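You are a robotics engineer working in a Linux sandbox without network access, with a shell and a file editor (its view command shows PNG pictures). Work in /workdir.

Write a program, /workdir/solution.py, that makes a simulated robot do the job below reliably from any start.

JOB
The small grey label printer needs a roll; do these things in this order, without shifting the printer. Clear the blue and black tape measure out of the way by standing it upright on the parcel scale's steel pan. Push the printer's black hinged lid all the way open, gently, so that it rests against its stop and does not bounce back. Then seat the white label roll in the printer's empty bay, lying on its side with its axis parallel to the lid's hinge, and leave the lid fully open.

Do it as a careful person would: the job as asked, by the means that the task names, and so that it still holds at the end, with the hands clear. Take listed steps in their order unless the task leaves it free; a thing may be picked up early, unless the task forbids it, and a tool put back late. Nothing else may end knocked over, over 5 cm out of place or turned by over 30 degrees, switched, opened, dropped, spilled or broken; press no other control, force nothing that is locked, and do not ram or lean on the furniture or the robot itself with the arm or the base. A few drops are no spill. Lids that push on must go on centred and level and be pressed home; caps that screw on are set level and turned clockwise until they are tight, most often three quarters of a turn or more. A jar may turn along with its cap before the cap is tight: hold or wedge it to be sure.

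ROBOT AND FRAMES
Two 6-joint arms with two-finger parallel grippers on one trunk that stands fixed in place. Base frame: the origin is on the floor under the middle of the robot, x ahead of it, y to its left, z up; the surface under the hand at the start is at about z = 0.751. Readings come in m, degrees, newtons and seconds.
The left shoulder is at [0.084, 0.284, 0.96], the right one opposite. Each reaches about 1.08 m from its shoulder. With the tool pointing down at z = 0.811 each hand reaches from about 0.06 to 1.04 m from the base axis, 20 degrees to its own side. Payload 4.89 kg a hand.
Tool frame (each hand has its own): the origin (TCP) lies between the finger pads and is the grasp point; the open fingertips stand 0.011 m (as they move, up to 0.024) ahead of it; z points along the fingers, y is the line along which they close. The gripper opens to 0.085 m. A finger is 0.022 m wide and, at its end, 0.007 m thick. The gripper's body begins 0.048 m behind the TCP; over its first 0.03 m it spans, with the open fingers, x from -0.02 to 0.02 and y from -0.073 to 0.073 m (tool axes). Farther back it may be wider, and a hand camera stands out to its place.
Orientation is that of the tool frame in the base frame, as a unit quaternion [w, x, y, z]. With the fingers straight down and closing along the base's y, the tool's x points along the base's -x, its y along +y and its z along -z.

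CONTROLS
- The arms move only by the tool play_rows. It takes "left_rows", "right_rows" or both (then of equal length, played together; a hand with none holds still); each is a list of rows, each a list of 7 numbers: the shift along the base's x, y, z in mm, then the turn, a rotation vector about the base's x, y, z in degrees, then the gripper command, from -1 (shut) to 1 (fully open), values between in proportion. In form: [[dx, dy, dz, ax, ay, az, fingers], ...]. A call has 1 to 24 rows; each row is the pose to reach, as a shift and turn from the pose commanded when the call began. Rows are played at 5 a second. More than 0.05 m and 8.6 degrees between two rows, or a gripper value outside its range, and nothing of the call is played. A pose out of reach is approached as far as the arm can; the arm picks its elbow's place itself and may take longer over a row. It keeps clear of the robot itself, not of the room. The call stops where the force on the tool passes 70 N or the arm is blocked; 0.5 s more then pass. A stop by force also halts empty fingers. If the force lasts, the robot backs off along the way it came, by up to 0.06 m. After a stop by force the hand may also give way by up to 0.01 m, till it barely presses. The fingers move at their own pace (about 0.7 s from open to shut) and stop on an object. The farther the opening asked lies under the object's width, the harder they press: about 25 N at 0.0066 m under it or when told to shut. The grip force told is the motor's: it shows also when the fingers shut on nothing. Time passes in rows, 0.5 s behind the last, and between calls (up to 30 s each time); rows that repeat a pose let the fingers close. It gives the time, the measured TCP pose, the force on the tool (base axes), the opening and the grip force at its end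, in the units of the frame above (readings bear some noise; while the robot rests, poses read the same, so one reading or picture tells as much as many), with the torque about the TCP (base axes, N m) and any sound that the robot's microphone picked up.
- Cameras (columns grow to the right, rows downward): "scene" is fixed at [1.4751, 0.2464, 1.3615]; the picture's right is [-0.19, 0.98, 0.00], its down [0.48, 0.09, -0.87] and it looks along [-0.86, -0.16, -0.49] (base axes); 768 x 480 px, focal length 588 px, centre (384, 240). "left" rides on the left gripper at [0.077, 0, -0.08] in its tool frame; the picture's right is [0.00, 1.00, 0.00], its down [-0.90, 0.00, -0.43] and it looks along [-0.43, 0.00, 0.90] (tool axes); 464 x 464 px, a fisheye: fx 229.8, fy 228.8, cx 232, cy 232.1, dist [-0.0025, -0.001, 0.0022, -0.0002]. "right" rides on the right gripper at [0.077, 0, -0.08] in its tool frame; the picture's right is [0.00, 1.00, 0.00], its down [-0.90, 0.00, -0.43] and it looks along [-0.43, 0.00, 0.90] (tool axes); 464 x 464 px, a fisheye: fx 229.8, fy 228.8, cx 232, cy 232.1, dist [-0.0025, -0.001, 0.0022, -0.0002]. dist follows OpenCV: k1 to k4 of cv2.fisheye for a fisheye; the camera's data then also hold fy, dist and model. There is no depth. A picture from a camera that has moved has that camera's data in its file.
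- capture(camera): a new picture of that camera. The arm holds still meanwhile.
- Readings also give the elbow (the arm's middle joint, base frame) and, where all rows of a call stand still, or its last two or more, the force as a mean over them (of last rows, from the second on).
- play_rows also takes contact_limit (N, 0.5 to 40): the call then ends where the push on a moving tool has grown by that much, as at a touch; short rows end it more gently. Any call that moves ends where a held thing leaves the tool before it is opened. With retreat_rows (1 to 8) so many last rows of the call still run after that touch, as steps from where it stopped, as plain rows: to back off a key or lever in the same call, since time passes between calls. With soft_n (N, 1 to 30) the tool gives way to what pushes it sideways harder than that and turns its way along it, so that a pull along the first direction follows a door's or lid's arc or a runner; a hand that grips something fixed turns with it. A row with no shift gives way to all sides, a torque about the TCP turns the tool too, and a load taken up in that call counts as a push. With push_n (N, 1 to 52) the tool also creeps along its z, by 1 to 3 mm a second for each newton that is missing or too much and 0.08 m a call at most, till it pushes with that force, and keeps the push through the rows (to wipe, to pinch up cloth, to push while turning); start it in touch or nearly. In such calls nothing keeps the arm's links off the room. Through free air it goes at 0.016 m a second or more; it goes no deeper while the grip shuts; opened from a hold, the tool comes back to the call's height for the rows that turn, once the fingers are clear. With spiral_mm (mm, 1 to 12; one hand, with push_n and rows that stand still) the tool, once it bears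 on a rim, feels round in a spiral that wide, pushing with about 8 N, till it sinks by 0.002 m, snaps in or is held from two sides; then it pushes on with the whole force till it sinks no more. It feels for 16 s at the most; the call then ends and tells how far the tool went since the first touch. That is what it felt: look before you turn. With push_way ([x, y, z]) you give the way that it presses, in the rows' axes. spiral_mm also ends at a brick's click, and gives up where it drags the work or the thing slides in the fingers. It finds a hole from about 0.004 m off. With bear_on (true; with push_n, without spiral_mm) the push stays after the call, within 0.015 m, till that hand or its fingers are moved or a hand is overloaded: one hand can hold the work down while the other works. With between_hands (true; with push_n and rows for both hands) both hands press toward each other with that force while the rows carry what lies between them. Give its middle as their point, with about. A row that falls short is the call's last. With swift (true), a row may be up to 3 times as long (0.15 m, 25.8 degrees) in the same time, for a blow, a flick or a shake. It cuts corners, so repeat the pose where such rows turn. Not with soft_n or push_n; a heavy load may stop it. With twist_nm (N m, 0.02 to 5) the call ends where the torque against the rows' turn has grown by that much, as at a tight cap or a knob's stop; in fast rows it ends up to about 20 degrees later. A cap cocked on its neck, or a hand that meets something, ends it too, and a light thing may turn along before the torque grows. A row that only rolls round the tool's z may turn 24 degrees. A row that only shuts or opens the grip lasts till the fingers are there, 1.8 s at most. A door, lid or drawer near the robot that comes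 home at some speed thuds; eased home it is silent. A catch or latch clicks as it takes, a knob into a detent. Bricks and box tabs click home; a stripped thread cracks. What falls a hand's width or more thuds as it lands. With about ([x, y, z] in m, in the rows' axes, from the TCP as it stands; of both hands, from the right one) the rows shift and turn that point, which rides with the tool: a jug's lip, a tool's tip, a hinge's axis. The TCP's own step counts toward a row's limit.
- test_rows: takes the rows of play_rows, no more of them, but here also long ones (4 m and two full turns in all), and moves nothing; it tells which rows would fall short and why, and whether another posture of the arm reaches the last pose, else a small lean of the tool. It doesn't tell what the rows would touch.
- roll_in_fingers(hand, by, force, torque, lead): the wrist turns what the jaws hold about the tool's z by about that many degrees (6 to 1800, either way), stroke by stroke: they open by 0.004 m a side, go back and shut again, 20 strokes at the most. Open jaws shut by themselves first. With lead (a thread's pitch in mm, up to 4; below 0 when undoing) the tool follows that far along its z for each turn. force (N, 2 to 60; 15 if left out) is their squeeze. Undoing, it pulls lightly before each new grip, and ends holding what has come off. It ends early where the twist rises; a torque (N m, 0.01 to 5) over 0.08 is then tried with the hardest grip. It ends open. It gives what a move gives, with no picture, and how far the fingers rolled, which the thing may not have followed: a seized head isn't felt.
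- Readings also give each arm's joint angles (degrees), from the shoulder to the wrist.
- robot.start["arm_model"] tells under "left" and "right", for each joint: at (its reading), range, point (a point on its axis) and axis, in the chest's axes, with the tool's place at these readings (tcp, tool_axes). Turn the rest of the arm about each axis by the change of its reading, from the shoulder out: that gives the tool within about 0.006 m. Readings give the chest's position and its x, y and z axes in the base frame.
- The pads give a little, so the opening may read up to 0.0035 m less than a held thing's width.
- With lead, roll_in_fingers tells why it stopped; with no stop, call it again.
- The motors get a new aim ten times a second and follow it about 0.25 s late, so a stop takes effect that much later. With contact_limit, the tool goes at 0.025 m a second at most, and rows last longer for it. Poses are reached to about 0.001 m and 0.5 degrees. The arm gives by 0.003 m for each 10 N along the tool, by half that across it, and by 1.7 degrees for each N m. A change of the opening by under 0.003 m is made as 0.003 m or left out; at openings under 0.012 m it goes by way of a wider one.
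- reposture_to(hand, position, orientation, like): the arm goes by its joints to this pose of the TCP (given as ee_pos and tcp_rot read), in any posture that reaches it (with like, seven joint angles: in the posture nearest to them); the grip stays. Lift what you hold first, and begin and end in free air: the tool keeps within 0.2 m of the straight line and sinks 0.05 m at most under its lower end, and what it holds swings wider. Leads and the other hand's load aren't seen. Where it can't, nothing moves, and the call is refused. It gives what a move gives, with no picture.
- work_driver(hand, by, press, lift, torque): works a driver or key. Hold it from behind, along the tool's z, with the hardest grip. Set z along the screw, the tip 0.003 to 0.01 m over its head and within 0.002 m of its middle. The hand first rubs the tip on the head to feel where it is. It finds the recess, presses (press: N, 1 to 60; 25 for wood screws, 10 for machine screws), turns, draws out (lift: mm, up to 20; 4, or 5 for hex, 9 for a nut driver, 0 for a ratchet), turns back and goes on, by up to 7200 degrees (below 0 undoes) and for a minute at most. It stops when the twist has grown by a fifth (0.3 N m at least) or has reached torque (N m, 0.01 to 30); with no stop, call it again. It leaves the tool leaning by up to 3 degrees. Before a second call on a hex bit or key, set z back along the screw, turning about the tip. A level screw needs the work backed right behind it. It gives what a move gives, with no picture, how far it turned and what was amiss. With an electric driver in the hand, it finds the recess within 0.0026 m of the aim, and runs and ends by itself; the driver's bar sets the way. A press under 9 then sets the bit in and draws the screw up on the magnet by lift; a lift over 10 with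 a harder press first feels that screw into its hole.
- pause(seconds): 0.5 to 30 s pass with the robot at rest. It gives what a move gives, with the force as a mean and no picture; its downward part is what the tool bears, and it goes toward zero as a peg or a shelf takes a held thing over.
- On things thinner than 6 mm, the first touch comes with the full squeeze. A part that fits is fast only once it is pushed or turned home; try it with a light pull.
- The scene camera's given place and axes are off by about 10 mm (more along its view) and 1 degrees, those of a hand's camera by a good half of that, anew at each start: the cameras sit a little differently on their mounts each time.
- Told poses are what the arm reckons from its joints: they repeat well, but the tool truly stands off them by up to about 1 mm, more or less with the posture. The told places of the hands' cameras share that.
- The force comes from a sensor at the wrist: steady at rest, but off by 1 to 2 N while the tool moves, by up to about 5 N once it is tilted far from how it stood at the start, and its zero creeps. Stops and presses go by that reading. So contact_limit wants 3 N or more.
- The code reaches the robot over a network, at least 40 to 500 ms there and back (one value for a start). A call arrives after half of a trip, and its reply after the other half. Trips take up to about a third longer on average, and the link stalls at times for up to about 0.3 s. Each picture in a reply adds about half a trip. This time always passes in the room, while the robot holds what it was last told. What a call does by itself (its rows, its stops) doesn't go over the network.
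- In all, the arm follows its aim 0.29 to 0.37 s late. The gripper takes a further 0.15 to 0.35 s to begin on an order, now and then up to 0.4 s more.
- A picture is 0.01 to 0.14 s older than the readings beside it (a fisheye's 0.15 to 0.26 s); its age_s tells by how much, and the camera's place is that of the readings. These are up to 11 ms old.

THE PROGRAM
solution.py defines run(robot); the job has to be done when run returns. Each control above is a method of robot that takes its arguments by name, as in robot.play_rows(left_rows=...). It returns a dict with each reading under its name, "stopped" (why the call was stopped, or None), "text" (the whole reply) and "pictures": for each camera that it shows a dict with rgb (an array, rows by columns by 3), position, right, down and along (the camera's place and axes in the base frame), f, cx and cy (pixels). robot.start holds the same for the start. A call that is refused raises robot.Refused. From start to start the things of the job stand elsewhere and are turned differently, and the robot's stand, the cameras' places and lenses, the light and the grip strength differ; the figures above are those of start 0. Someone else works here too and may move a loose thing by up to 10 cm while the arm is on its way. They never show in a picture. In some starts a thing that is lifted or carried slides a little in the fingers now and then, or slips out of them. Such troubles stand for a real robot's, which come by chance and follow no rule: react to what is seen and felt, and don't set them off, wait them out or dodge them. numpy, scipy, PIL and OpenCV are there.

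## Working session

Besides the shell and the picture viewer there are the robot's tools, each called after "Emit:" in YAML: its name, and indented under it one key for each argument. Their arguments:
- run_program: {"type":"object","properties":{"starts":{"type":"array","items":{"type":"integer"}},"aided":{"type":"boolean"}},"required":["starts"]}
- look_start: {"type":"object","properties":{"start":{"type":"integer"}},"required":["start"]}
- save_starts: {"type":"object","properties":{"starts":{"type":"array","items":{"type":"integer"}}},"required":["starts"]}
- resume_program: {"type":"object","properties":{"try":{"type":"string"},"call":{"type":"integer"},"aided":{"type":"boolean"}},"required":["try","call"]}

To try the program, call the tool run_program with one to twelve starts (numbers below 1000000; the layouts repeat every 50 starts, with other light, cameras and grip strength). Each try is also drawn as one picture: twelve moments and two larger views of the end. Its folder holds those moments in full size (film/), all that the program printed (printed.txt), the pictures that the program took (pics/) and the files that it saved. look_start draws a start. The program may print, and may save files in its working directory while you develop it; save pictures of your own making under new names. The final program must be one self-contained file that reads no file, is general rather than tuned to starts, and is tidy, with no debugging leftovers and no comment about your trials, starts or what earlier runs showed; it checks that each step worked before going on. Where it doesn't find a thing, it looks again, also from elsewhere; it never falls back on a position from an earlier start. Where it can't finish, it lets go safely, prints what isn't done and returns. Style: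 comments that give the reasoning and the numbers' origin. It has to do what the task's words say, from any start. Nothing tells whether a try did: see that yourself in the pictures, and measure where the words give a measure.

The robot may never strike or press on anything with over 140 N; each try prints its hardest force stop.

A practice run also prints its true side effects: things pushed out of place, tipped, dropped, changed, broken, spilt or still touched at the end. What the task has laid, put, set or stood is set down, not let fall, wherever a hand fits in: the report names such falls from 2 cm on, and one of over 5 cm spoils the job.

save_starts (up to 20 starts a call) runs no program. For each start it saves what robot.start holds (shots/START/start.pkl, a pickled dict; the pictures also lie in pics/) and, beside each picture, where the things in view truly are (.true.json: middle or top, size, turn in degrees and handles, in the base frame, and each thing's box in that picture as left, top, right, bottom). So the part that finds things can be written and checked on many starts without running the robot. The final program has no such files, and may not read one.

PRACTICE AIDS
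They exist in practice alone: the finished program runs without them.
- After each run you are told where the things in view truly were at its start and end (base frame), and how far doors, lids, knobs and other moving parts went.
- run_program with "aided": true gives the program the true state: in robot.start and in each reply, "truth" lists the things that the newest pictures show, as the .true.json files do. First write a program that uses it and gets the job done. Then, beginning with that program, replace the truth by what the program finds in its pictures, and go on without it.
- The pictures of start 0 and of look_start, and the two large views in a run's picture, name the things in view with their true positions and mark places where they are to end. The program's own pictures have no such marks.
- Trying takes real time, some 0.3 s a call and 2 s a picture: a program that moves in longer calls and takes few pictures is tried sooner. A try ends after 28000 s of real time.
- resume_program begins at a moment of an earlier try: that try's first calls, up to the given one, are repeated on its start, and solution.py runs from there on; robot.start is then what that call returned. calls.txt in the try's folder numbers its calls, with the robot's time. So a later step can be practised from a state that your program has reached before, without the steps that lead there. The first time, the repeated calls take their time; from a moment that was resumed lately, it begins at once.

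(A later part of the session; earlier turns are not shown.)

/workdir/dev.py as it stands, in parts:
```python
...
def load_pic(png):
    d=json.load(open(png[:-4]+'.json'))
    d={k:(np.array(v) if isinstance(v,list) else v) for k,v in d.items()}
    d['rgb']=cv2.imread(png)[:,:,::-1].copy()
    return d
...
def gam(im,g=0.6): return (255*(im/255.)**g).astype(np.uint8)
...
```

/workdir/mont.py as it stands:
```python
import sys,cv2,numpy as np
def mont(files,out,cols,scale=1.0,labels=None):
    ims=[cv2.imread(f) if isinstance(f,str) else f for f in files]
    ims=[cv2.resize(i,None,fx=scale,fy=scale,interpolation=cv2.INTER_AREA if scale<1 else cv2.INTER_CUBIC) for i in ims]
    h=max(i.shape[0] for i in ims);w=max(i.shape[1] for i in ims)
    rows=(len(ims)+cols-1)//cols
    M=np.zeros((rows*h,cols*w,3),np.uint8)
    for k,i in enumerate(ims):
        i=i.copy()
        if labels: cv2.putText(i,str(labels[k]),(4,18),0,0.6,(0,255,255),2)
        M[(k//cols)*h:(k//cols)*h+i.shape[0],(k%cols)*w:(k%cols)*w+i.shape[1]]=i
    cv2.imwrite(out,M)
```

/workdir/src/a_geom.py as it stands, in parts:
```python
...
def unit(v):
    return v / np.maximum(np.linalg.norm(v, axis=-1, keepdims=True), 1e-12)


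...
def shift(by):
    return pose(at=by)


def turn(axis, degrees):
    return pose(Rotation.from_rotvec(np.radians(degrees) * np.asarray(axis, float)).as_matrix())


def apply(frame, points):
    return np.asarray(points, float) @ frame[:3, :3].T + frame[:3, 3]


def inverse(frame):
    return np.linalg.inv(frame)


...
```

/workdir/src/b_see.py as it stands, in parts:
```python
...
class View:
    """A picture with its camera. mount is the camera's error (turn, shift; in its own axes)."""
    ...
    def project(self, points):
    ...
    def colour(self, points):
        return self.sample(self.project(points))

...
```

```bash
cd /workdir && cat src/f_job.py src/z_dev.py src/y1.py; cat off.py dev.py
```

```text
# ---------------------------------------------------------------- the job

def first(choices, what):
    for choice in choices:
        return choice
    raise Failed("the arm has no room or reach to " + what)


class Job:
    def __init__(self, robot):
        self.robot, self.room = robot, Room()
        self.hands = left, right = [Hand(robot, side, self.room) for side in ("left", "right")]
        left.other, right.other = right, left
        self.mounts = {name: np.zeros(6) for name in ("scene", "left", "right")}
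        self.hand = left

    def view(self, camera=None):
        camera = camera or self.hand.side
        return View(self.robot.capture(camera=camera)["pictures"][camera], camera, self.mounts[camera])

    def look(self, target, distance, earlier=(), least=0.025):
        hand = self.hand
        (place,), _ = first(hand.ranked(viewpoints(target, distance, earlier), least=least), "look")
        hand.travel(place)
        return self.view()

    def find_printer(self):
        views = [View(p, name, self.mounts[name]) for name, p in self.robot.start["pictures"].items()]
        lookouts = [(hand, shift((x, y * side, 1.25)) @ turn(Z, heading) @ turn(Y, -25) @ turn(Z, 90 * side) @ DOWN)
                    for heading in (20, -20) for hand, side, x, y in ((self.hands[1], -1, 0.45, 0.12), (self.hands[0], 1, 0.35, 0.15))]
        while True:
            frame, merit = max(((f, m + (m > 0) * (v.name != "scene")) for v in views for f, m in [spot_printer(v)]), key=lambda s: s[1])
            if merit:
                self.room.printer = frame
                return
            if not lookouts:
                raise Failed("the printer is not to be seen")
            hand, place = lookouts.pop(0)
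            hand.travel(place)
            views = [self.view(hand.side), self.view("scene")]

    def choose_hand(self):
        printer = self.room.printer
        levers = np.array([poses for _, poses, _ in rib_levers(printer)])
        self.hand = min(self.hands, key=lambda h: np.linalg.norm(h.arm.base - apply(printer, (RIB_U, 0, 0))))
        idle = self.hand.other
        side = np.sign(idle.arm.base[1])
        rests = [(0.05 * (0.5 - y), [shift((x, side * y, 1.24)) @ DOWN], None) for x in (0.3, 0.42) for y in (0.3, 0.4, 0.5)]
        idle.travel(first(idle.ranked(rests, least=0.03), "draw back")[0][0])

    def survey(self):
        hand, room = self.hand, self.room
        views, places = [], []
        for distance in (0.2, 0.15, 0.13, 0.13, 0.13):
            views.append(self.look(apply(room.printer, (-0.15, 0, 0)), distance, places, least=0.03 if views else 0.05))
            places.append(hand.aim)
            if len(views) == 1:
                frame, merit = spot_printer(views[0])
                room.printer = frame if merit else room.printer
            for slack in (0.02, 0.005, 0.002):
                room.printer, fitting = fit_printer(views, room.printer, slack)
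            self.note("survey", fitting)
        self.views = views

    def carry_tape(self, tape, pan):
        hand, room = self.hand, self.room
        room.things["tape"] = tape, (-0.036, 0.036, -0.016, 0.016, -0.034, 0.034)
        (near, grasp, lifted), hold, (above, down, away), stood = first(
            (taking + placing for taking in hand.ranked(tape_grasps(tape), ("tape", "printer", "scale"))[:40]
             for placing in hand.ranked(tape_placings(pan, taking[1]), ("tape", "scale"))), "move the tape measure")
        hand.travel(near, OPEN)
        self.view()
        hand.go(grasp, 0.005, contact_limit=5)
        hand.set_grip(SHUT)
        self.note("tape grip")
        del room.things["tape"]
        hand.go(lifted, 0.01)
        hand.load = np.array([[*inverse(hold)[:3, 3], 0.045]])
        hand.travel(above)
        hand.go(raised(0.02, down))
        hand.go(raised(-0.012, down), 0.002, contact_limit=3)
        self.note("tape down", (hand.pose - down)[2, 3])
        hand.set_grip(OPEN)
        hand.load = hand.load[:0]
        hand.go(away)
        room.things["tape"] = stood, (-0.036, 0.036, -0.016, 0.016, -0.034, 0.034)
        self.look(stood[:3, 3], 0.14, [hand.aim])

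    def lever_lid(self, above, pinch, rocked, away):
        hand = self.hand
        hand.travel(above, jaws(0.07))
        hand.go(raised(0.003, pinch), 0.005, contact_limit=4)
        free = hand.feel()
        hand.go(raised(-0.01, pinch), 0.001, contact_limit=3)
        error = (hand.pose - pinch)[2, 3] - (tip(RIB_LENGTH) - tip(hand.gap)) * pinch[2, 2]
        self.note("touch", error)
        self.room.printer = raised(error, self.room.printer)
        pinch, rocked = raised(error, pinch), raised(error + 0.001, rocked)
        hand.play([pinch] * 5, SHUT)
        self.note("pinch", free)
        hand.play(line(pinch, rocked, step_turn=4.1) + [rocked] * 2)
        self.note("rocked")
        for lift in (0.0025, 0.005):
            hand.play([raised(lift, rocked)] * 3)
            self.note("lift")
            if (free - hand.force)[2] > 5:
                break
        held = (free - hand.force)[2] > 5
        hand.play([rocked] * 4, jaws(0.074))
        hand.go(away)
        self.note("away")
        return not held

    def pull_lid(self, above, pinch):
        hand = self.hand
        hand.travel(above, jaws(0.024))
        hand.go(raised(0.003, pinch), 0.005, contact_limit=4)
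        free = hand.feel()
        hand.go(raised(-0.008, pinch), 0.001, contact_limit=3)
        self.note("touch", (hand.pose - pinch)[2, 3])
        pinch = raised((hand.pose - pinch)[2, 3] + 0.001, pinch)
        hand.play([pinch] * 5, SHUT)
        hand.play([raised(0.011, pinch)] * 4)
        self.note("pulled", free)
        held = (free - hand.force)[2] > 5
        hand.go(raised(0.001 if held else 0.006, pinch), 0.002)
        hand.set_grip(jaws(0.024))
        hand.go(above)
        self.note("away")
        return not held

    def sweep_lid(self):
        hand = self.hand
        (above, *_), finger = first(hand.ranked(lid_sweeps(self.room.printer), ("printer",)), "lift the lid")
        hand.travel(above, SHUT)
        hand.go(finger(LID_AJAR, -0.012))
        hand.go(finger(LID_AJAR, -0.004))
        hand.go(finger(LID_AJAR, 0.007), 0.0005, contact_limit=3)
        entry = finger(LID_AJAR, 0)
        depth = (hand.pose - entry)[:3, 3] @ (finger(LID_AJAR, 1) - entry)[:3, 3]
        self.note("entry", depth, finger.__defaults__)

        def under(angle):
            return finger(angle, depth + np.interp(angle, (6, 12, 42, 82), (0, 0.003, 0.009, 0.016)))

        hand.play([under(a) for a in np.r_[3:13, 14:95:2]] + [under(94)] * 2)
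        self.note("arc")
        moving = hand.force
        for angle in np.arange(94.5, 106, 0.5):
            hand.play([under(angle)] * 3)
            if (moving - hand.force) @ self.room.printer[:3, 0] > 2:
                break
        self.note("stop", angle)
        hand.go(under(angle - 4), 0.002)
        hand.go(hand.aim @ shift(-0.05 * Z))
        self.room.things["lid"] = self.room.printer @ turn(Y, LID_STOP), (-0.122, 0, -LID_HALF, LID_HALF, -0.006, 0.02)
        self.note("open")

    def carry_roll(self, roll):
        hand, room = self.hand, self.room
        room.things["roll"] = roll, (-0.05, 0.05, -0.04, 0.04, -0.04, 0.04)
        (near, grasp, lifted, above, seat), hold = first(hand.ranked(roll_grasps(roll, room.printer), ("roll", "bench", "printer", "lid", "scale")), "move the roll")
        hand.travel(near, OPEN)
        self.view()
        hand.go(grasp, 0.005, contact_limit=5)
        hand.set_grip(SHUT)
        self.note("roll grip")
        del room.things["roll"]
        hand.go(lifted, 0.01)
        hand.load = np.array([[*inverse(hold)[:3, 3], 0.06]])
        hand.travel(above)
        self.view()
        hand.go(raised(0.045, seat), 0.01)
        hand.go(seat, 0.003, contact_limit=4)
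        self.note("seat", (hand.pose - seat)[2, 3])
        hand.set_grip(jaws(0.083))
        hand.load = hand.load[:0]
        hand.go(raised(0.045, seat), 0.01)
        hand.go(above, grip=OPEN)
        self.note("out")

    def run(self):
        room = self.room
        self.find_printer()
        self.note("first")
        self.choose_hand()
        hand = self.hand
        self.survey()
        self.look(apply(room.printer, (-0.18, -0.33, -0.06)), 0.28)
        pan = self.true("scale platter")
        room.things["scale"] = pan, (-0.2, 0.2, -0.2, 0.2, -0.06, 0)
        self.carry_tape(self.true("tape measure"), pan)
        for attempt in range(3):
            levers = hand.ranked(rib_levers(room.printer), ("printer",))
            if self.lever_lid(*levers[0][0]) if levers else self.pull_lid(*first(hand.ranked(rib_pulls(room.printer), ("printer",)), "pull")[0]):
                break
        self.sweep_lid()
        hand.grip = OPEN
        self.look(apply(room.printer, (-0.06, 0, 0.02)), 0.18)
        self.look(apply(room.printer, (-0.5, -0.2, -0.08)), 0.3)
        self.look(self.true("label roll")[:3, 3], 0.15)
        self.carry_roll(self.true("label roll"))
        self.look(apply(room.printer, (-0.06, 0, 0.02)), 0.18)
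        self.note("end")


import pickle
np.set_printoptions(precision=4,suppress=True,linewidth=200)
LM={'tape measure':(-0.060,0),'bench lamp switch':(-0.4355,0.238),'print button':(-0.175,0.045),'printer switch':(-0.175,-0.045),'printer lid':(-0.0615,0)}
def true_frame(T):
    a=[(0,0),(-0.1115,0)]; b=[T['printer lid']['pivot'][:2],T['printer lid']['handles'][0][:2]]
    for k,v in LM.items():
        if k in T: a.append(v); b.append(T[k]['centre'][:2])
    a=np.array(a);b=np.array(b); A=(a-a.mean(0))@[1,1j];B=(b-b.mean(0))@[1,1j]
    y=np.angle((B*A.conj()).sum()); F=np.eye(4); F[:2,:2]=[[np.cos(y),-np.sin(y)],[np.sin(y),np.cos(y)]]
    F[:2,3]=b.mean(0)-F[:2,:2]@a.mean(0); F[2,3]=T['printer lid']['pivot'][2]
    return F
def say(*a): print(*a,file=open('notes.txt','a'))
class Spy:
    def __init__(s,robot):
        s.r=robot; s.start=robot.start; s.Refused=robot.Refused; s.T={}; s.log=[]; s.F=None; s.n=0; s.see(robot.start)
    def see(s,r):
        for t in r.get('truth') or []: s.T[t['name']]=t
        if s.F is None and 'printer lid' in s.T and 'print button' in s.T: s.F=true_frame(s.T); s.p0=np.array(s.T['printer lid']['pivot'])
    def __getattr__(s,name):
        def call(**k):
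            r=getattr(s.r,name)(**k); s.n+=1; s.see(r)
            if name=='capture':
                j=s.job; s.log.append(dict(n=s.n,camera=k['camera'],truth=dict(s.T),printer=j.room.printer,mount=j.mounts[k['camera']].copy(),hand=j.hand.pose,F=s.F,things=dict(j.room.things)))
            else:
                x=[l for l in r['text'].split('\n') if l and not l.startswith(('left','right','chest','time','truth'))]
                if (x or r['stopped']) and not ('contact_limit' in k and 'sound' not in r['text']): say('   #%d'%s.n,r['stopped'],str(x)[:250])
            return r
        return call
def note(self,tag,*more,brief=False):
    s=self.robot; h=self.hand; F=self.room.printer; out=['#%d %.0fs %s'%(s.n,h.reply['time_s'],tag)]
    if tag in('first','survey'):
        if s.F is not None: D=inverse(s.F)@F; out+=['err at rib',((apply(D,(-0.11,0,0))-(-0.11,0,0))*1000).round(1),np.degrees(D[1,0]).round(2)]
        out+=['mount',(self.mounts[h.side]*1000).round(1)]
    else:
        if 'printer lid' in s.T and s.F is not None: t=s.T['printer lid']; out+=['lid',t['now'],((t['pivot']-s.p0)*1000).round(0)]
        out+=['F',(h.force@F[:3,:3]).round(1),'gap',h.gap,h.reply[h.side+'_finger_force']]
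    say(*out,*[np.round(m,4) for m in more])
def true(self,name):
    t=self.robot.T[name]; return shift(t.get('top',t.get('centre')))@turn(Z,t['yaw'])
Job.note=note; Job.true=true
def run(robot):
    spy=Spy(robot); job=spy.job=Job(spy)
    try: job.run()
    finally: pickle.dump(spy.log,open('log.pkl','wb'))
def run(robot):
    spy=Spy(robot); job=spy.job=Job(spy); h=job.hand; room=job.room
    job.view(); job.view('scene'); spy.T.pop('tape measure',0); spy.T.pop('bench lamp switch',0)
    F=room.printer=spy.F=true_frame(spy.T); spy.p0=np.array(spy.T['printer lid']['pivot'])
    def st(): t=spy.T['printer lid']; return '%.1f %s F%s'%(t['now'],((t['pivot']-spy.p0)*1000).round(0),((h.force-f0)@F[:3,:3]).round(1))
    (above,*_),hook=h.ranked(lid_sweeps(F),('printer',))[0]; print(hook.args[1:])
    h.travel(above,OPEN); a=1.3
    h.go(hook(a,-0.012)); h.go(hook(a,-0.004)); h.go(hook(a,0.006),0.0005,contact_limit=3)
    d=(h.pose-hook(a,0))[:3,3]@F[:3,1]; f0=h.feel(); print(d)
    U=lambda a: hook(a,d+np.interp(a,(3,35,70),(0,0.0005,0.010)))
    for a0,a1 in ((2,10),(10,20),(20,30),(30,40),(40,50),(50,60),(60,75),(75,95)):
        r=h.play([U(a) for a in np.arange(a0,a1+.1,2)],contact_limit=6); print('   arc',a1,r,st())
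        if a1 in(40,50,60): h.play([U(a1-2),U(a1-4)]+[U(a1-4)]*5); print('      back 4',st()); h.play([U(a1-2),U(a1)])
    for a in np.arange(95.4,103,0.4):
        h.play([U(a)]*3); 
        if a>97: print('%.1f'%a,st())
        if (h.force-f0)@F[:3,0]<-4: break
    h.go(U(95),0.002); h.go(h.aim@shift(-0.05*Z))
    F0=np.array(F35)
    P=lambda v: F0@shift((-0.14,v,0.06))@turn(Y,-20)@DOWN
    def gap(p): q,sp,c,rad=h.arm.solve(p); return (box_gap(c[0],F0,FURNITURE[0][1])-rad).min(),(box_gap(c[0],F0,FURNITURE[1][1])-rad).min()
    v=0
    while gap(P(v))[0]>0.006: v+=0.002
    h.travel(P(0)); h.go(P(v))
    for k in range(16):
        h.play([P(v)]*4); e=(h.pose-h.aim)[:3,3]@F0[:3,:3]; print(np.round(gap(P(v)),4),(e*1000).round(1),end=' | '); v+=0.002
        if k==0: e0=e
        if np.linalg.norm(e-e0)>0.0008: break
    h.go(P(0))
import dev,time,glob,pickle
exec(''.join(open('src/%s.py'%n).read() for n in ['a_geom','a_model','b_see','b_printer']+(['b_things'] if glob.glob('src/b_things.py') else [])+['c_arm','d_move','e_plan','f_job']))
class Rb: pass
def mock(s):
    r=Rb(); r.start=dev.start(s); j=Job(r); F=j.room.printer=j.room.bench=dev.true_frame(s)
    h=j.hand=j.hands[s in(13,19)]; h.other.pose=shift((0.42,0.5*np.sign(h.other.arm.base[1]),1.24))@DOWN
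    return j,h,F
import json,pickle,glob,os,numpy as np,cv2
from mont import mont
np.set_printoptions(precision=4,suppress=True,linewidth=200)
def load_pic(png):
    d=json.load(open(png[:-4]+'.json'))
    d={k:(np.array(v) if isinstance(v,list) else v) for k,v in d.items()}
    d['rgb']=cv2.imread(png)[:,:,::-1].copy()
    return d
def truth(s):
    T={}
    for c in ['scene','left','right']:
        for t in json.load(open(f'shots/{s}/pics/000_{c}.true.json'))['things']:
            T[t['name']]=t
    return T
LM={'tape measure':(-0.060,0),'bench lamp switch':(-0.4355,0.238),'print button':(-0.175,0.045),'printer switch':(-0.175,-0.045),'short carton flap':(-0.155,-0.596),'cleaning rag':(-0.56,0.121),'printer lid':(-0.0615,0)}
def true_frame(s):
    T=truth(s%50); a=[(0,0),(-0.1115,0)]; b=[T['printer lid']['pivot'][:2],T['printer lid']['handles'][0][:2]]
    for k,v in LM.items():
        if k in T: a.append(v); b.append(T[k]['centre'][:2])
    a=np.array(a);b=np.array(b); A=(a-a.mean(0))@[1,1j];B=(b-b.mean(0))@[1,1j]
    y=np.angle((B*A.conj()).sum()); F=np.eye(4); F[:2,:2]=[[np.cos(y),-np.sin(y)],[np.sin(y),np.cos(y)]]
    F[:2,3]=b.mean(0)-F[:2,:2]@a.mean(0); F[2,3]=T['printer lid']['pivot'][2]
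    return F
def proj(pic,P):
    Q=(np.asarray(P,float)-pic['position'])@np.array([pic['right'],pic['down'],pic['along']]).T
    if pic.get('model')=='fisheye':
        r=np.hypot(Q[...,0],Q[...,1])+1e-12; t=np.arctan2(r,Q[...,2]); k=pic['dist']
        s=t*(1+k[0]*t**2+k[1]*t**4+k[2]*t**6+k[3]*t**8)/r
    else: s=1/np.maximum(Q[...,2],1e-3)
    return np.stack([pic['cx']+pic['f']*s*Q[...,0],pic['cy']+pic.get('fy',pic['f'])*s*Q[...,1]],-1)
def ray(pic,uv):
    uv=np.asarray(uv,float); x=(uv[...,0]-pic['cx'])/pic['f'];y=(uv[...,1]-pic['cy'])/pic.get('fy',pic['f'])
    if pic.get('model')=='fisheye':
        r=np.hypot(x,y)+1e-12;t=r.copy();k=pic['dist']
        for _ in range(5): t=r/(1+k[0]*t**2+k[1]*t**4+k[2]*t**6+k[3]*t**8)
        d=np.stack([x/r*np.sin(t),y/r*np.sin(t),np.cos(t)],-1)
    else: d=np.stack([x,y,np.ones_like(x)],-1); d/=np.linalg.norm(d,axis=-1,keepdims=True)
    return d@np.array([pic['right'],pic['down'],pic['along']])
def box_edges(b):
    lo,hi=np.array(b[0::2]),np.array(b[1::2]); E=[]
    for a in range(3):
        for i in (0,1):
            for j in (0,1):
                p=lo.copy(); o=[k for k in range(3) if k!=a]
                p[o[0]]=(lo,hi)[i][o[0]];p[o[1]]=(lo,hi)[j][o[1]]; q=p.copy();q[a]=hi[a];E.append((p,q))
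    return E
def draw(pic,F,boxes=(),sc=2,edges=(),col=(0,255,255),im=None):
    if im is None: im=cv2.resize(pic['rgb'][:,:,::-1],None,fx=sc,fy=sc,interpolation=cv2.INTER_CUBIC)
    for p,q in [e for b in boxes for e in box_edges(b)]+list(edges):
        P=np.linspace(p,q,30)@F[:3,:3].T+F[:3,3]
        ok=(P-pic['position'])@pic['along']>0.02
        if ok.sum()<2: continue
        uv=(proj(pic,P[ok])+0.5)*sc-0.5
        cv2.polylines(im,[np.round(uv*16).astype(np.int32)],False,col,1,cv2.LINE_AA,4)
    return im
def start(s): return pickle.load(open(f'shots/{s}/start.pkl','rb'))
def ortho(pic,F,u0,u1,v0,v1,z,res):
    U,V=np.meshgrid(np.arange(u0,u1,res),np.arange(v0,v1,res),indexing='ij')
    P=np.stack([U,V,U*0+z],-1)@F[:3,:3].T+F[:3,3]
    uv=proj(pic,P).astype(np.float32)
    return cv2.remap(pic['rgb'][:,:,::-1].copy(),uv[...,0],uv[...,1],cv2.INTER_CUBIC)
def gam(im,g=0.6): return (255*(im/255.)**g).astype(np.uint8)
def vdraw(v,F,boxes=(),sc=3,edges=(),col=(0,0,255),im=None,g=0.6,pts=()):
    if im is None: im=cv2.resize(gam(v.rgb[:,:,::-1],g),None,fx=sc,fy=sc,interpolation=cv2.INTER_CUBIC)
    for p,q in [e for b in boxes for e in box_edges(b)]+list(edges):
        P=np.linspace(p,q,30)@F[:3,:3].T+F[:3,3]
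        uv=(v.project(P)+0.5)*sc-0.5
        cv2.polylines(im,[np.round(uv*16).astype(np.int32)],False,col,1,cv2.LINE_AA,4)
    for p in pts:
        cv2.circle(im,tuple(np.round(((np.array(p)+.5)*sc-.5)*16).astype(int)),24,col,-1,cv2.LINE_AA,4)
    return im
```

```bash
cd /workdir && cat mont.py; ls runs/018_start22 runs/018_start22/pics; cat runs/018_start22/notes.txt; python3 -c "
import pickle
L=pickle.load(open('runs/018_start22/log.pkl','rb'))
for l in L: print(l['n'],l['camera'])
for k,v in L[-1]['truth'].items(): print(v)
"
```

```text
import sys,cv2,numpy as np
def mont(files,out,cols,scale=1.0,labels=None):
    ims=[cv2.imread(f) if isinstance(f,str) else f for f in files]
    ims=[cv2.resize(i,None,fx=scale,fy=scale,interpolation=cv2.INTER_AREA if scale<1 else cv2.INTER_CUBIC) for i in ims]
    h=max(i.shape[0] for i in ims);w=max(i.shape[1] for i in ims)
    rows=(len(ims)+cols-1)//cols
    M=np.zeros((rows*h,cols*w,3),np.uint8)
    for k,i in enumerate(ims):
        i=i.copy()
        if labels: cv2.putText(i,str(labels[k]),(4,18),0,0.6,(0,255,255),2)
        M[(k//cols)*h:(k//cols)*h+i.shape[0],(k%cols)*w:(k%cols)*w+i.shape[1]]=i
    cv2.imwrite(out,M)
runs/018_start22:
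calls.txt
film
film.png
log.pkl
notes.txt
pics
printed.txt
solution.py

runs/018_start22/pics:
000_left.json
000_left.png
000_right.json
000_right.png
000_scene.json
000_scene.png
004_left.json
004_left.png
008_left.json
008_left.png
012_left.json
012_left.png
015_left.json
015_left.png
019_left.json
019_left.png
022_left.json
022_left.png
024_left.json
024_left.png
039_left.json
039_left.png
081_left.json
081_left.png
083_left.json
083_left.png
086_left.json
086_left.png
088_left.json
088_left.png
094_left.json
094_left.png
103_left.json
103_left.png
#0 0s first err at rib [ 2.3 -6.9  0.2] 0.5 mount [0. 0. 0. 0. 0. 0.]
#3 8s survey err at rib [ 6.9  4.8 -1.4] -0.18 mount [-3.3 -1.  -1.2 -0.   0.  -0. ] 60
#6 16s survey err at rib [ 0.3  0.5 -2.4] -0.19 mount [-3.5 -4.3 -3.  -6.3 -2.5 -1.7] 119
#9 27s survey err at rib [ 0.  -0.3 -1.6] -0.59 mount [ -4.7 -17.1   1.   -3.1  -2.6  -2.9] 177
#11 30s survey err at rib [ 0.1 -0.2  0.5] -0.1 mount [ -3.9 -11.2  -5.5  -4.2  -1.2  -4.8] 237
#14 39s survey err at rib [0.3 0.2 0.7] 0.25 mount [ -9.   -6.3 -10.3  -5.1  -2.5  -5.3] 294
#20 54s tape grip lid -0.0 [0. 0. 0.] F [ 0.   0.  -0.5] gap 0.032 28.8
#24 63s tape down lid -0.0 [0. 0. 0.] F [ 0.3  0.4 -2.5] gap 0.032 28.6 0.0203
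#34 88s touch lid -0.0 [0. 0. 0.] F [0.  0.  0.6] gap 0.0704 0.1 -0.0005
#35 91s pinch lid -0.0 [0. 0. 0.] F [ 0.8  2.8 -0.1] gap 0.0605 28.7 [-0.3 -0.2  0.2]
#36 93s rocked lid 2.5 [0. 0. 0.] F [-1.9  2.1  1.4] gap 0.0608 28.7
#37 94s lift lid 2.9 [0. 0. 0.] F [ 1.8 -1.  -1.9] gap 0.0608 28.8
#38 96s lift lid 4.0 [0. 0. 0.] F [ 1.9 -1.2 -3.7] gap 0.0608 29.3
#40 99s away lid 2.6 [0. 0. 0.] F [ 0.8  0.7 -0.4] gap 0.0739 0.1
#44 108s entry lid 2.8 [0. 0. 0.] F [ 0.6  0.1 -0.8] gap 0.0 22.8 0.0012 [ 1 90 40 15 45]
#47 121s arc lid 95.7 [0. 0. 0.] F [-0.2  1.3  0.2] gap 0.0 23.3
#58 138s stop lid 100.0 [0. 0. 0.] F [-3.6  1.3 -0.3] gap 0.0 23.6 99.5
#60 141s open lid 100.0 [0. 0. 0.] F [ 0.2  1.  -0.5] gap 0.0 23.7
#70 158s roll grip lid 100.0 [0. 0. 0.] F [ 0.5  0.1 -0.3] gap 0.08 28.7
#75 171s seat lid 100.0 [0. 0. 0.] F [ 0.7 -0.5 -4.8] gap 0.08 28.8 0.0003
#78 176s out lid 100.0 [0. 0. 0.] F [ 0.5 -0.1 -1. ] gap 0.0835 0.2
#80 178s end lid 100.0 [0. 0. 0.] F [ 0.2 -0.5 -0.5] gap 0.0835 0.0
3 left
6 left
9 left
11 left
14 left
16 left
18 left
29 left
62 left
64 left
66 left
68 left
73 left
80 left
{'name': 'tape measure', 'centre': [0.85, -0.018, 0.846], 'size': [0.072, 0.032, 0.067], 'yaw': -165.0, 'tilt': 1, 'foot_top_z': [0.812, 0.88]}
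{'name': 'scale platter', 'top': [0.851, -0.018, 0.812], 'size': [0.37, 0.26], 'yaw': -85.0}
{'name': 'printer lid', 'centre': [0.947, 0.322, 0.93], 'handles': [[0.969, 0.324, 0.977]], 'moves': 'turns', 'axis': [-0.09, 1.0, 0.0], 'pivot': [0.936, 0.321, 0.869], 'now': 100.0, 'shut_open': [0.0, 100.0]}
{'name': 'label roll', 'centre': [0.871, 0.312, 0.811], 'size': [0.1, 0.08, 0.08], 'yaw': -85.0, 'tilt': 11, 'foot_top_z': [0.764, 0.857]}
{'name': 'bench lamp switch', 'centre': [0.481, 0.518, 1.145], 'moves': 'turns', 'axis': [-0.09, 1.0, 0.0], 'pivot': [0.484, 0.519, 1.144], 'now': 8.0, 'shut_open': [-8.0, 8.0]}
{'name': 'daylight lamp box', 'centre': [0.591, -0.388, 0.864], 'size': [0.108, 0.072, 0.226], 'yaw': -80.0, 'tilt': 0, 'foot_top_z': [0.751, 0.977]}
{'name': 'print button', 'centre': [0.758, 0.35, 0.879], 'handles': [[0.758, 0.35, 0.882]], 'moves': 'slides', 'axis': [0.0, 0.0, -1.0], 'now': -0.0, 'shut_open': [0.0, 0.003]}
{'name': 'printer switch', 'centre': [0.766, 0.261, 0.879], 'moves': 'turns', 'axis': [1.0, 0.09, 0.0], 'pivot': [0.766, 0.261, 0.878], 'now': -8.0, 'shut_open': [-8.0, 8.0]}
{'name': 'short carton flap', 'centre': [0.836, -0.286, 1.049], 'handles': [[0.833, -0.26, 1.093]], 'moves': 'turns', 'axis': [-1.0, -0.09, 0.0], 'pivot': [0.838, -0.315, 0.998], 'now': 120.0, 'shut_open': [0.0, 120.0]}
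{'name': 'cleaning rag', 'centre': [0.367, 0.391, 0.753], 'corners': [[0.51, 0.356, 0.752], [0.479, 0.482, 0.752], [0.224, 0.425, 0.752], [0.256, 0.298, 0.752]], 'top_z': 0.759, 'own_corners': [[0.224, 0.425, 0.752], [0.226, 0.422, 0.754], [0.479, 0.48, 0.754], [0.479, 0.482, 0.752]], 'lies_open': 0.52}
{'name': 'tare button', 'centre': [0.694, -0.094, 0.8], 'handles': [[0.694, -0.094, 0.803]], 'moves': 'slides', 'axis': [0.0, 0.0, -1.0], 'now': -0.0, 'shut_open': [0.0, 0.003]}
{'name': 'long carton flap', 'centre': [1.092, -0.066, 0.999], 'handles': [[1.144, -0.061, 0.999]], 'moves': 'turns', 'axis': [0.09, -1.0, 0.0], 'pivot': [1.033, -0.071, 0.999], 'now': -0.2, 'shut_open': [0.0, 120.0]}
{'name': 'label printer', 'centre': [0.792, 0.308, 0.815], 'size': [0.17, 0.288, 0.121], 'yaw': -85.0, 'tilt': 0, 'foot_top_z': [0.754, 0.875]}
{'name': 'label printer cord', 'centre': [0.82, 0.46, 0.762], 'corners': [[0.89, 0.409, 0.771], [0.795, 0.537, 0.78], [0.787, 0.48, 0.758], [0.888, 0.402, 0.774]], 'top_z': 0.794}
{'name': 'label printer plug', 'centre': [0.795, 0.547, 0.824], 'size': [0.036, 0.04, 0.043], 'yaw': 5.0, 'tilt': 90, 'foot_top_z': [0.804, 0.844]}
{'name': 'parcel scale', 'centre': [0.821, -0.02, 0.783], 'size': [0.38, 0.33, 0.058], 'yaw': -85.0, 'tilt': 0, 'foot_top_z': [0.754, 0.812]}
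{'name': 'scale switch', 'centre': [0.7, -0.159, 0.8], 'moves': 'turns', 'axis': [1.0, 0.09, 0.0], 'pivot': [0.7, -0.159, 0.799], 'now': 8.0, 'shut_open': [-8.0, 8.0]}
{'name': 'packed carton', 'centre': [1.151, -0.061, 0.875], 'size': [0.474, 0.241, 0.248], 'yaw': -85.0, 'tilt': 0, 'foot_top_z': [0.751, 0.999]}
{'name': 'label roll bay', 'top': [0.87, 0.315, 0.77], 'size': [0.11, 0.1], 'yaw': -85.0}
```

```bash
cd /workdir && python3 -c "
from mont import mont
import glob
f=sorted(glob.glob('runs/018_start22/pics/*_left.png'))[1:]
mont(f,'m.png',5,0.85,[x.split('/')[-1][:3] for x in f])
"
```

```text
(no output)
```

View /workdir/m.png

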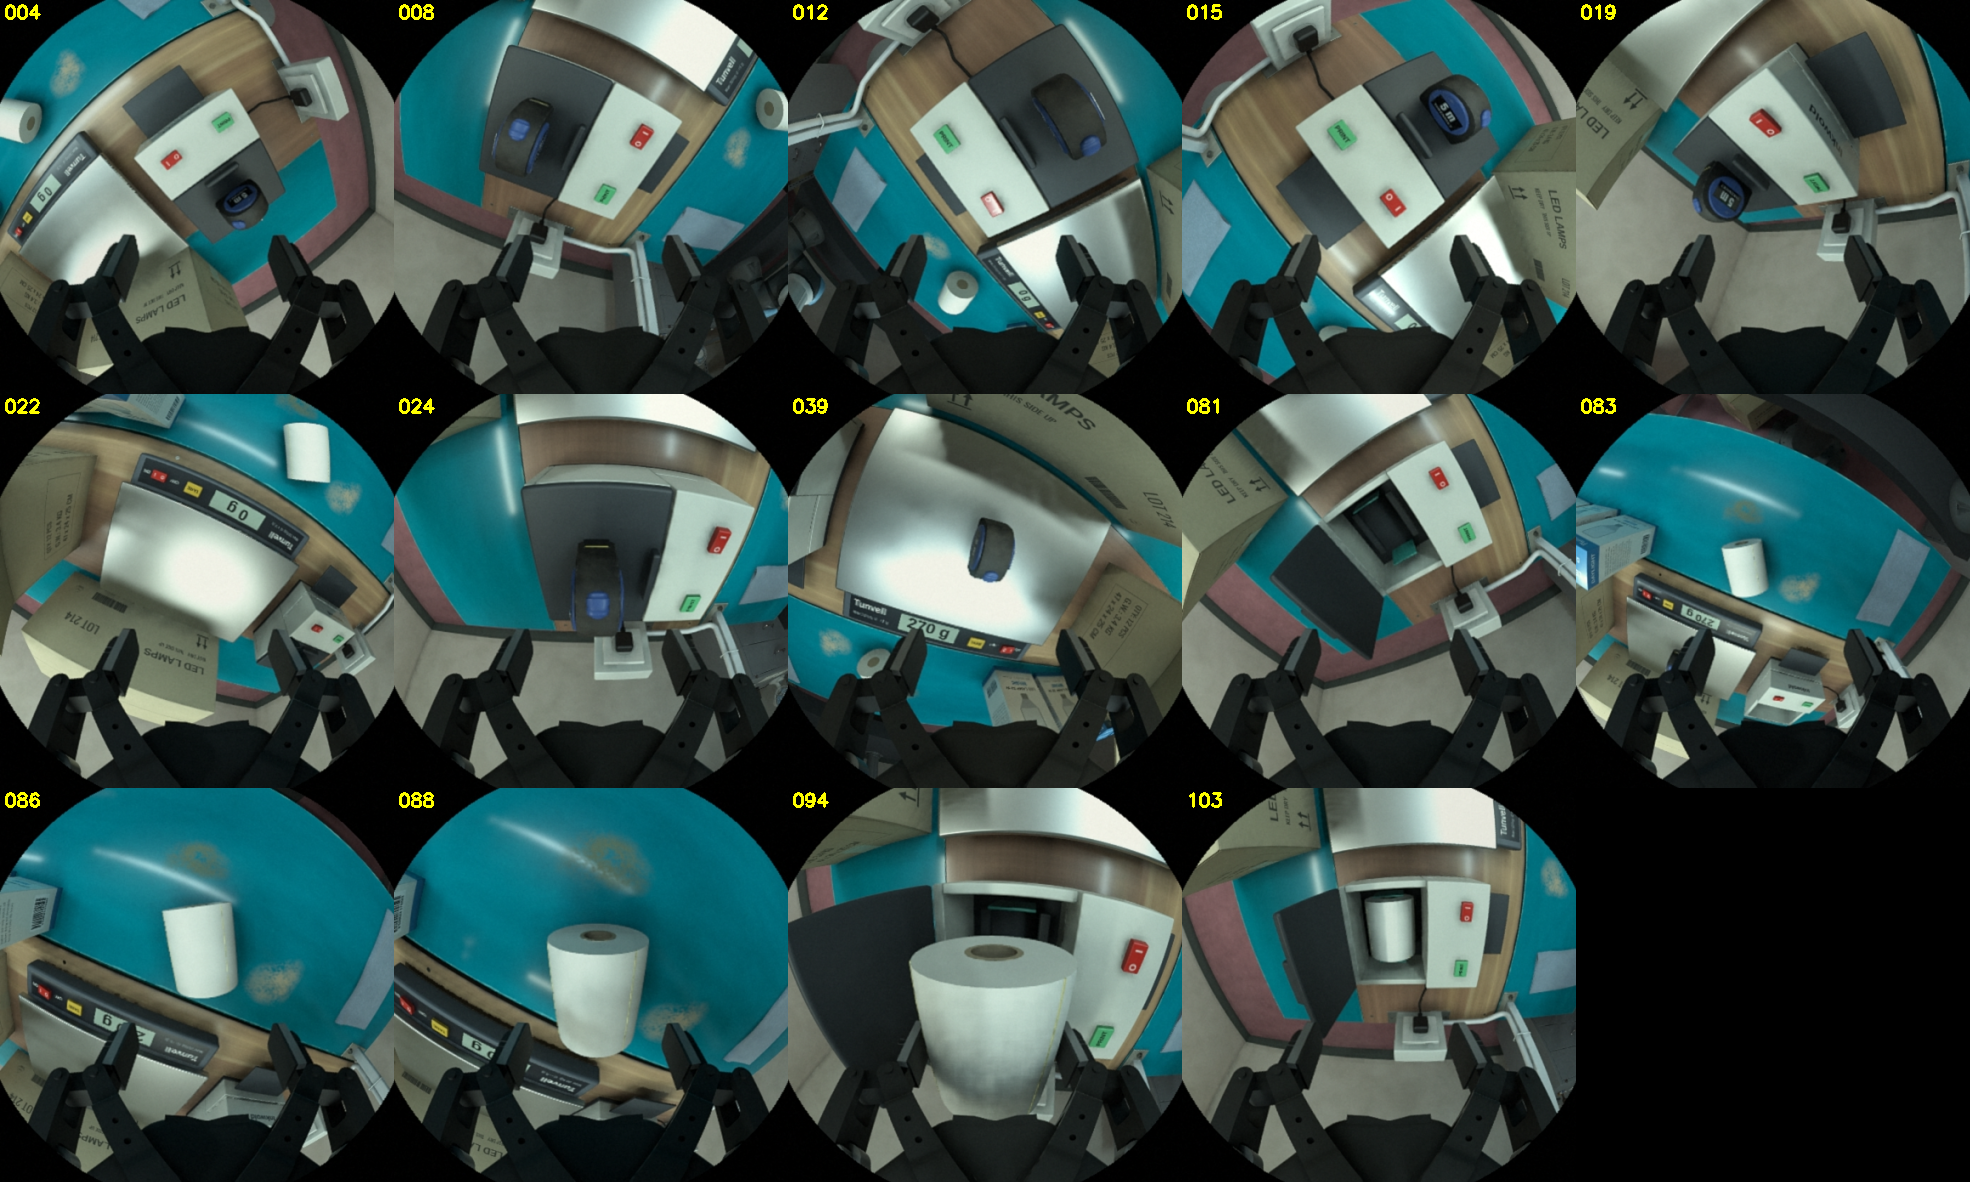

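```bash
cd /workdir && cat > data.py <<'E'
from off import *
import os
def run_views(folder):
    L=pickle.load(open(folder+'/log.pkl','rb')); fs=sorted(f for f in glob.glob(folder+'/pics/*.png') if '/000_' not in f)
    assert len(fs)==len(L),(len(fs),len(L))
    last={l['camera']:l['mount'] for l in L}; out=[]
    for f,l in zip(fs,L):
        v=View(dev.load_pic(f),l['camera'],last[l['camera']]); v.log=l; v.file=f; out.append(v)
    return out
def tpose(t): return shift(t.get('top',t.get('centre')))@turn(Z,t['yaw'])
def vortho(v,F,a,b,res):
    A,B=np.meshgrid(np.arange(*a,res),np.arange(*b,res)[::-1]); P=apply(F,np.stack([A,B,0*A],-1))
    uv=v.project(P).astype(np.float32); return cv2.remap(v.rgb[:,:,::-1].copy(),uv[...,0],uv[...,1],cv2.INTER_CUBIC).clip(0,255)
E
cat > t20.py <<'E'
from data import *
C=[]
for f in ['runs/017_start13']+['runs/018_start%d'%s for s in (22,51,35,5,37,8,27)]:
    for v in run_views(f):
        t=v.log['truth'].get('tape measure')
        if not t or v.name=='scene': continue
        T=tpose(t); e=apply(inverse(T),v.eye); d=np.linalg.norm(e); p=v.project(T[:3,3])
        if d<0.3 and p[1]<290: C.append((unit(e),d,v,T))
ims=[]
for key,Fr in ((lambda c:c[0][1],shift((0,0.016,0))@turn(X,90)),(lambda c:-c[0][1],shift((0,-0.016,0))@turn(X,90)),(lambda c:c[0][2]-2*c[1],shift((0,0,0.028)))):
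    for e,d,v,T in sorted(C,key=key)[::-1][:5]:
        im=dev.gam(vortho(v,T@Fr,(-0.05,0.05),(-0.05,0.05),0.00028),0.55)
        for k in range(-4,5):
            for j in range(-4,5): cv2.circle(im,(int((0.05+k*.01)/0.00028),int((0.05+j*.01)/0.00028)),2 if k==j==0 else 1,(0,255,255),-1)
        ims.append(im); print(e.round(2),round(d,2))
dev.mont(ims,'m.png',5)
E
python3 t20.py
```

```text
[-0.55  0.22  0.8 ] 0.23
[-0.66  0.14  0.74] 0.24
[0.45 0.12 0.89] 0.15
[0.17 0.02 0.98] 0.16
[0.74 0.02 0.67] 0.16
[ 0.36 -0.84  0.4 ] 0.26
[ 0.18 -0.81  0.56] 0.29
[-0.23 -0.8   0.56] 0.29
[ 0.43 -0.78  0.45] 0.25
[-0.24 -0.77  0.59] 0.3
[-0.   -0.15  0.99] 0.16
[-0.15 -0.    0.99] 0.16
[0.17 0.02 0.98] 0.16
[-0.16 -0.01  0.99] 0.17
[-0.17 -0.14  0.98] 0.17
```

View /workdir/m.png

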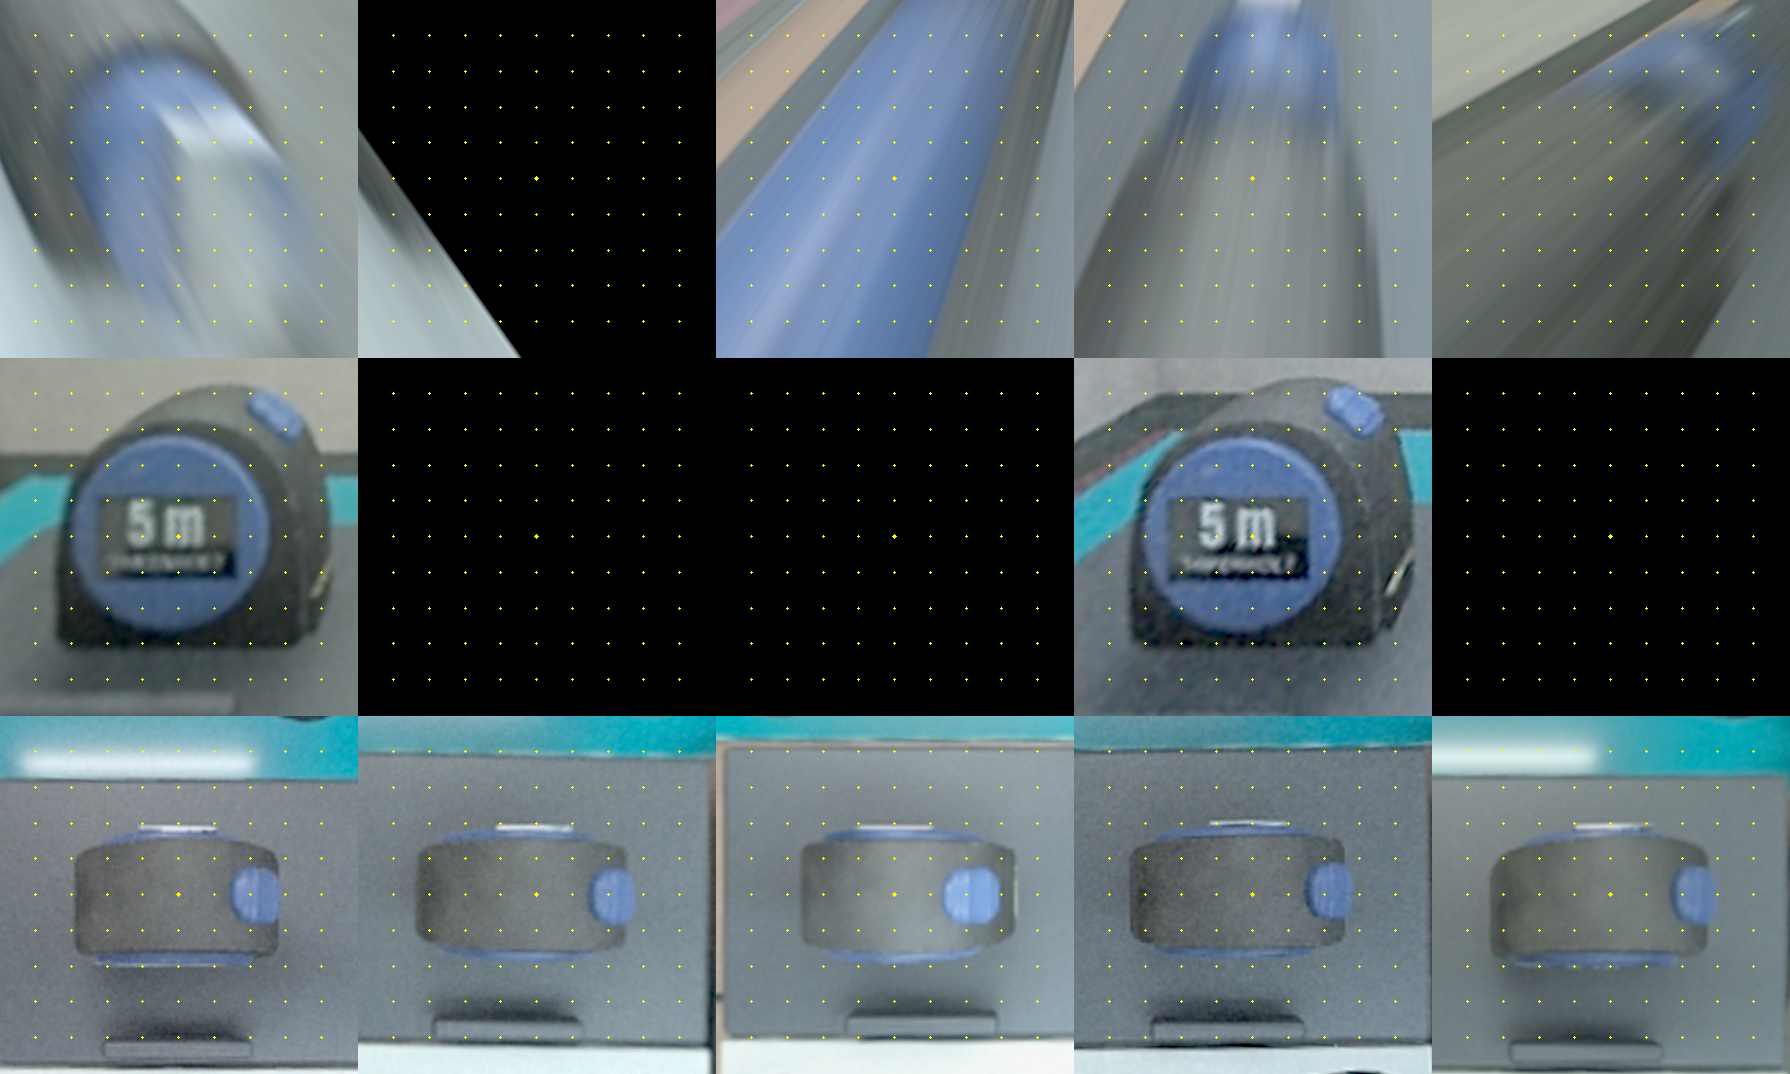

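```bash
cd /workdir && cat > t21.py <<'E'
from data import *
ims=[]
for f in ['runs/017_start13']+['runs/018_start%d'%s for s in (22,51,35,5,37,8,27)]:
    V=run_views(f); v=V[-9]
    T=v.log['truth']; P=tpose(T['scale platter'])
    print(f,apply(inverse(P),T['tare button']['handles'][0]).round(3),apply(inverse(P),T['scale switch']['centre']).round(3),apply(inverse(v.log['F']),P[:3,3]).round(3), np.degrees(np.arctan2(*(inverse(v.log['F'])@P)[[1,0],0])).round())
    ims.append(dev.gam(vortho(v,P@shift((0,0,-0.011)),(-0.24,0.24),(-0.26,0.2),0.001),0.7))
    for k in range(-4,5):
        for j in range(-4,5): cv2.circle(ims[-1],(240+50*k,200+50*j),1,(255,0,255),-1)
    print('  key',v.colour(apply(P,apply(inverse(P),T['tare button']['handles'][0])+np.array([(0,0.007,0),(0,-0.007,0)]))).round(), )
dev.mont(ims,'m.png',4)
E
python3 t21.py
```

```text
runs/017_start13 [ 0.062 -0.164 -0.01 ] [ 0.127 -0.165 -0.013] [-0.115 -0.33  -0.057] -90.0
  key [[233. 230. 125.]
 [199. 200. 118.]]
runs/018_start22 [ 0.062 -0.163 -0.009] [ 0.127 -0.163 -0.012] [-0.116 -0.33  -0.057] -90.0
  key [[171. 162.  66.]
 [171. 163.  69.]]
runs/018_start51 [ 0.062 -0.164 -0.009] [ 0.127 -0.164 -0.012] [-0.115 -0.33  -0.057] -90.0
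  key [[213. 223. 216.]
 [186. 199. 169.]]
runs/018_start35 [ 0.062 -0.164 -0.01 ] [ 0.127 -0.165 -0.013] [-0.115 -0.33  -0.057] -90.0
  key [[222. 215. 101.]
 [222. 218. 115.]]
runs/018_start5 [ 0.063 -0.163 -0.009] [ 0.128 -0.163 -0.012] [-0.132 -0.406 -0.057] -93.0
  key [[177. 170.  79.]
 [172. 167.  85.]]
runs/018_start37 [ 0.061 -0.164 -0.01 ] [ 0.127 -0.164 -0.013] [-0.172 -0.255 -0.057] -7.0
  key [[168. 163.  79.]
 [172. 168.  83.]]
runs/018_start8 [ 0.06  -0.164 -0.009] [ 0.126 -0.165 -0.012] [-0.115 -0.33  -0.057] -90.0
  key [[194. 204. 164.]
 [207. 214. 160.]]
runs/018_start27 [ 0.062 -0.164 -0.009] [ 0.127 -0.164 -0.012] [-0.203 -0.252 -0.057] 3.0
  key [[171. 159.  88.]
 [181. 171. 105.]]
```

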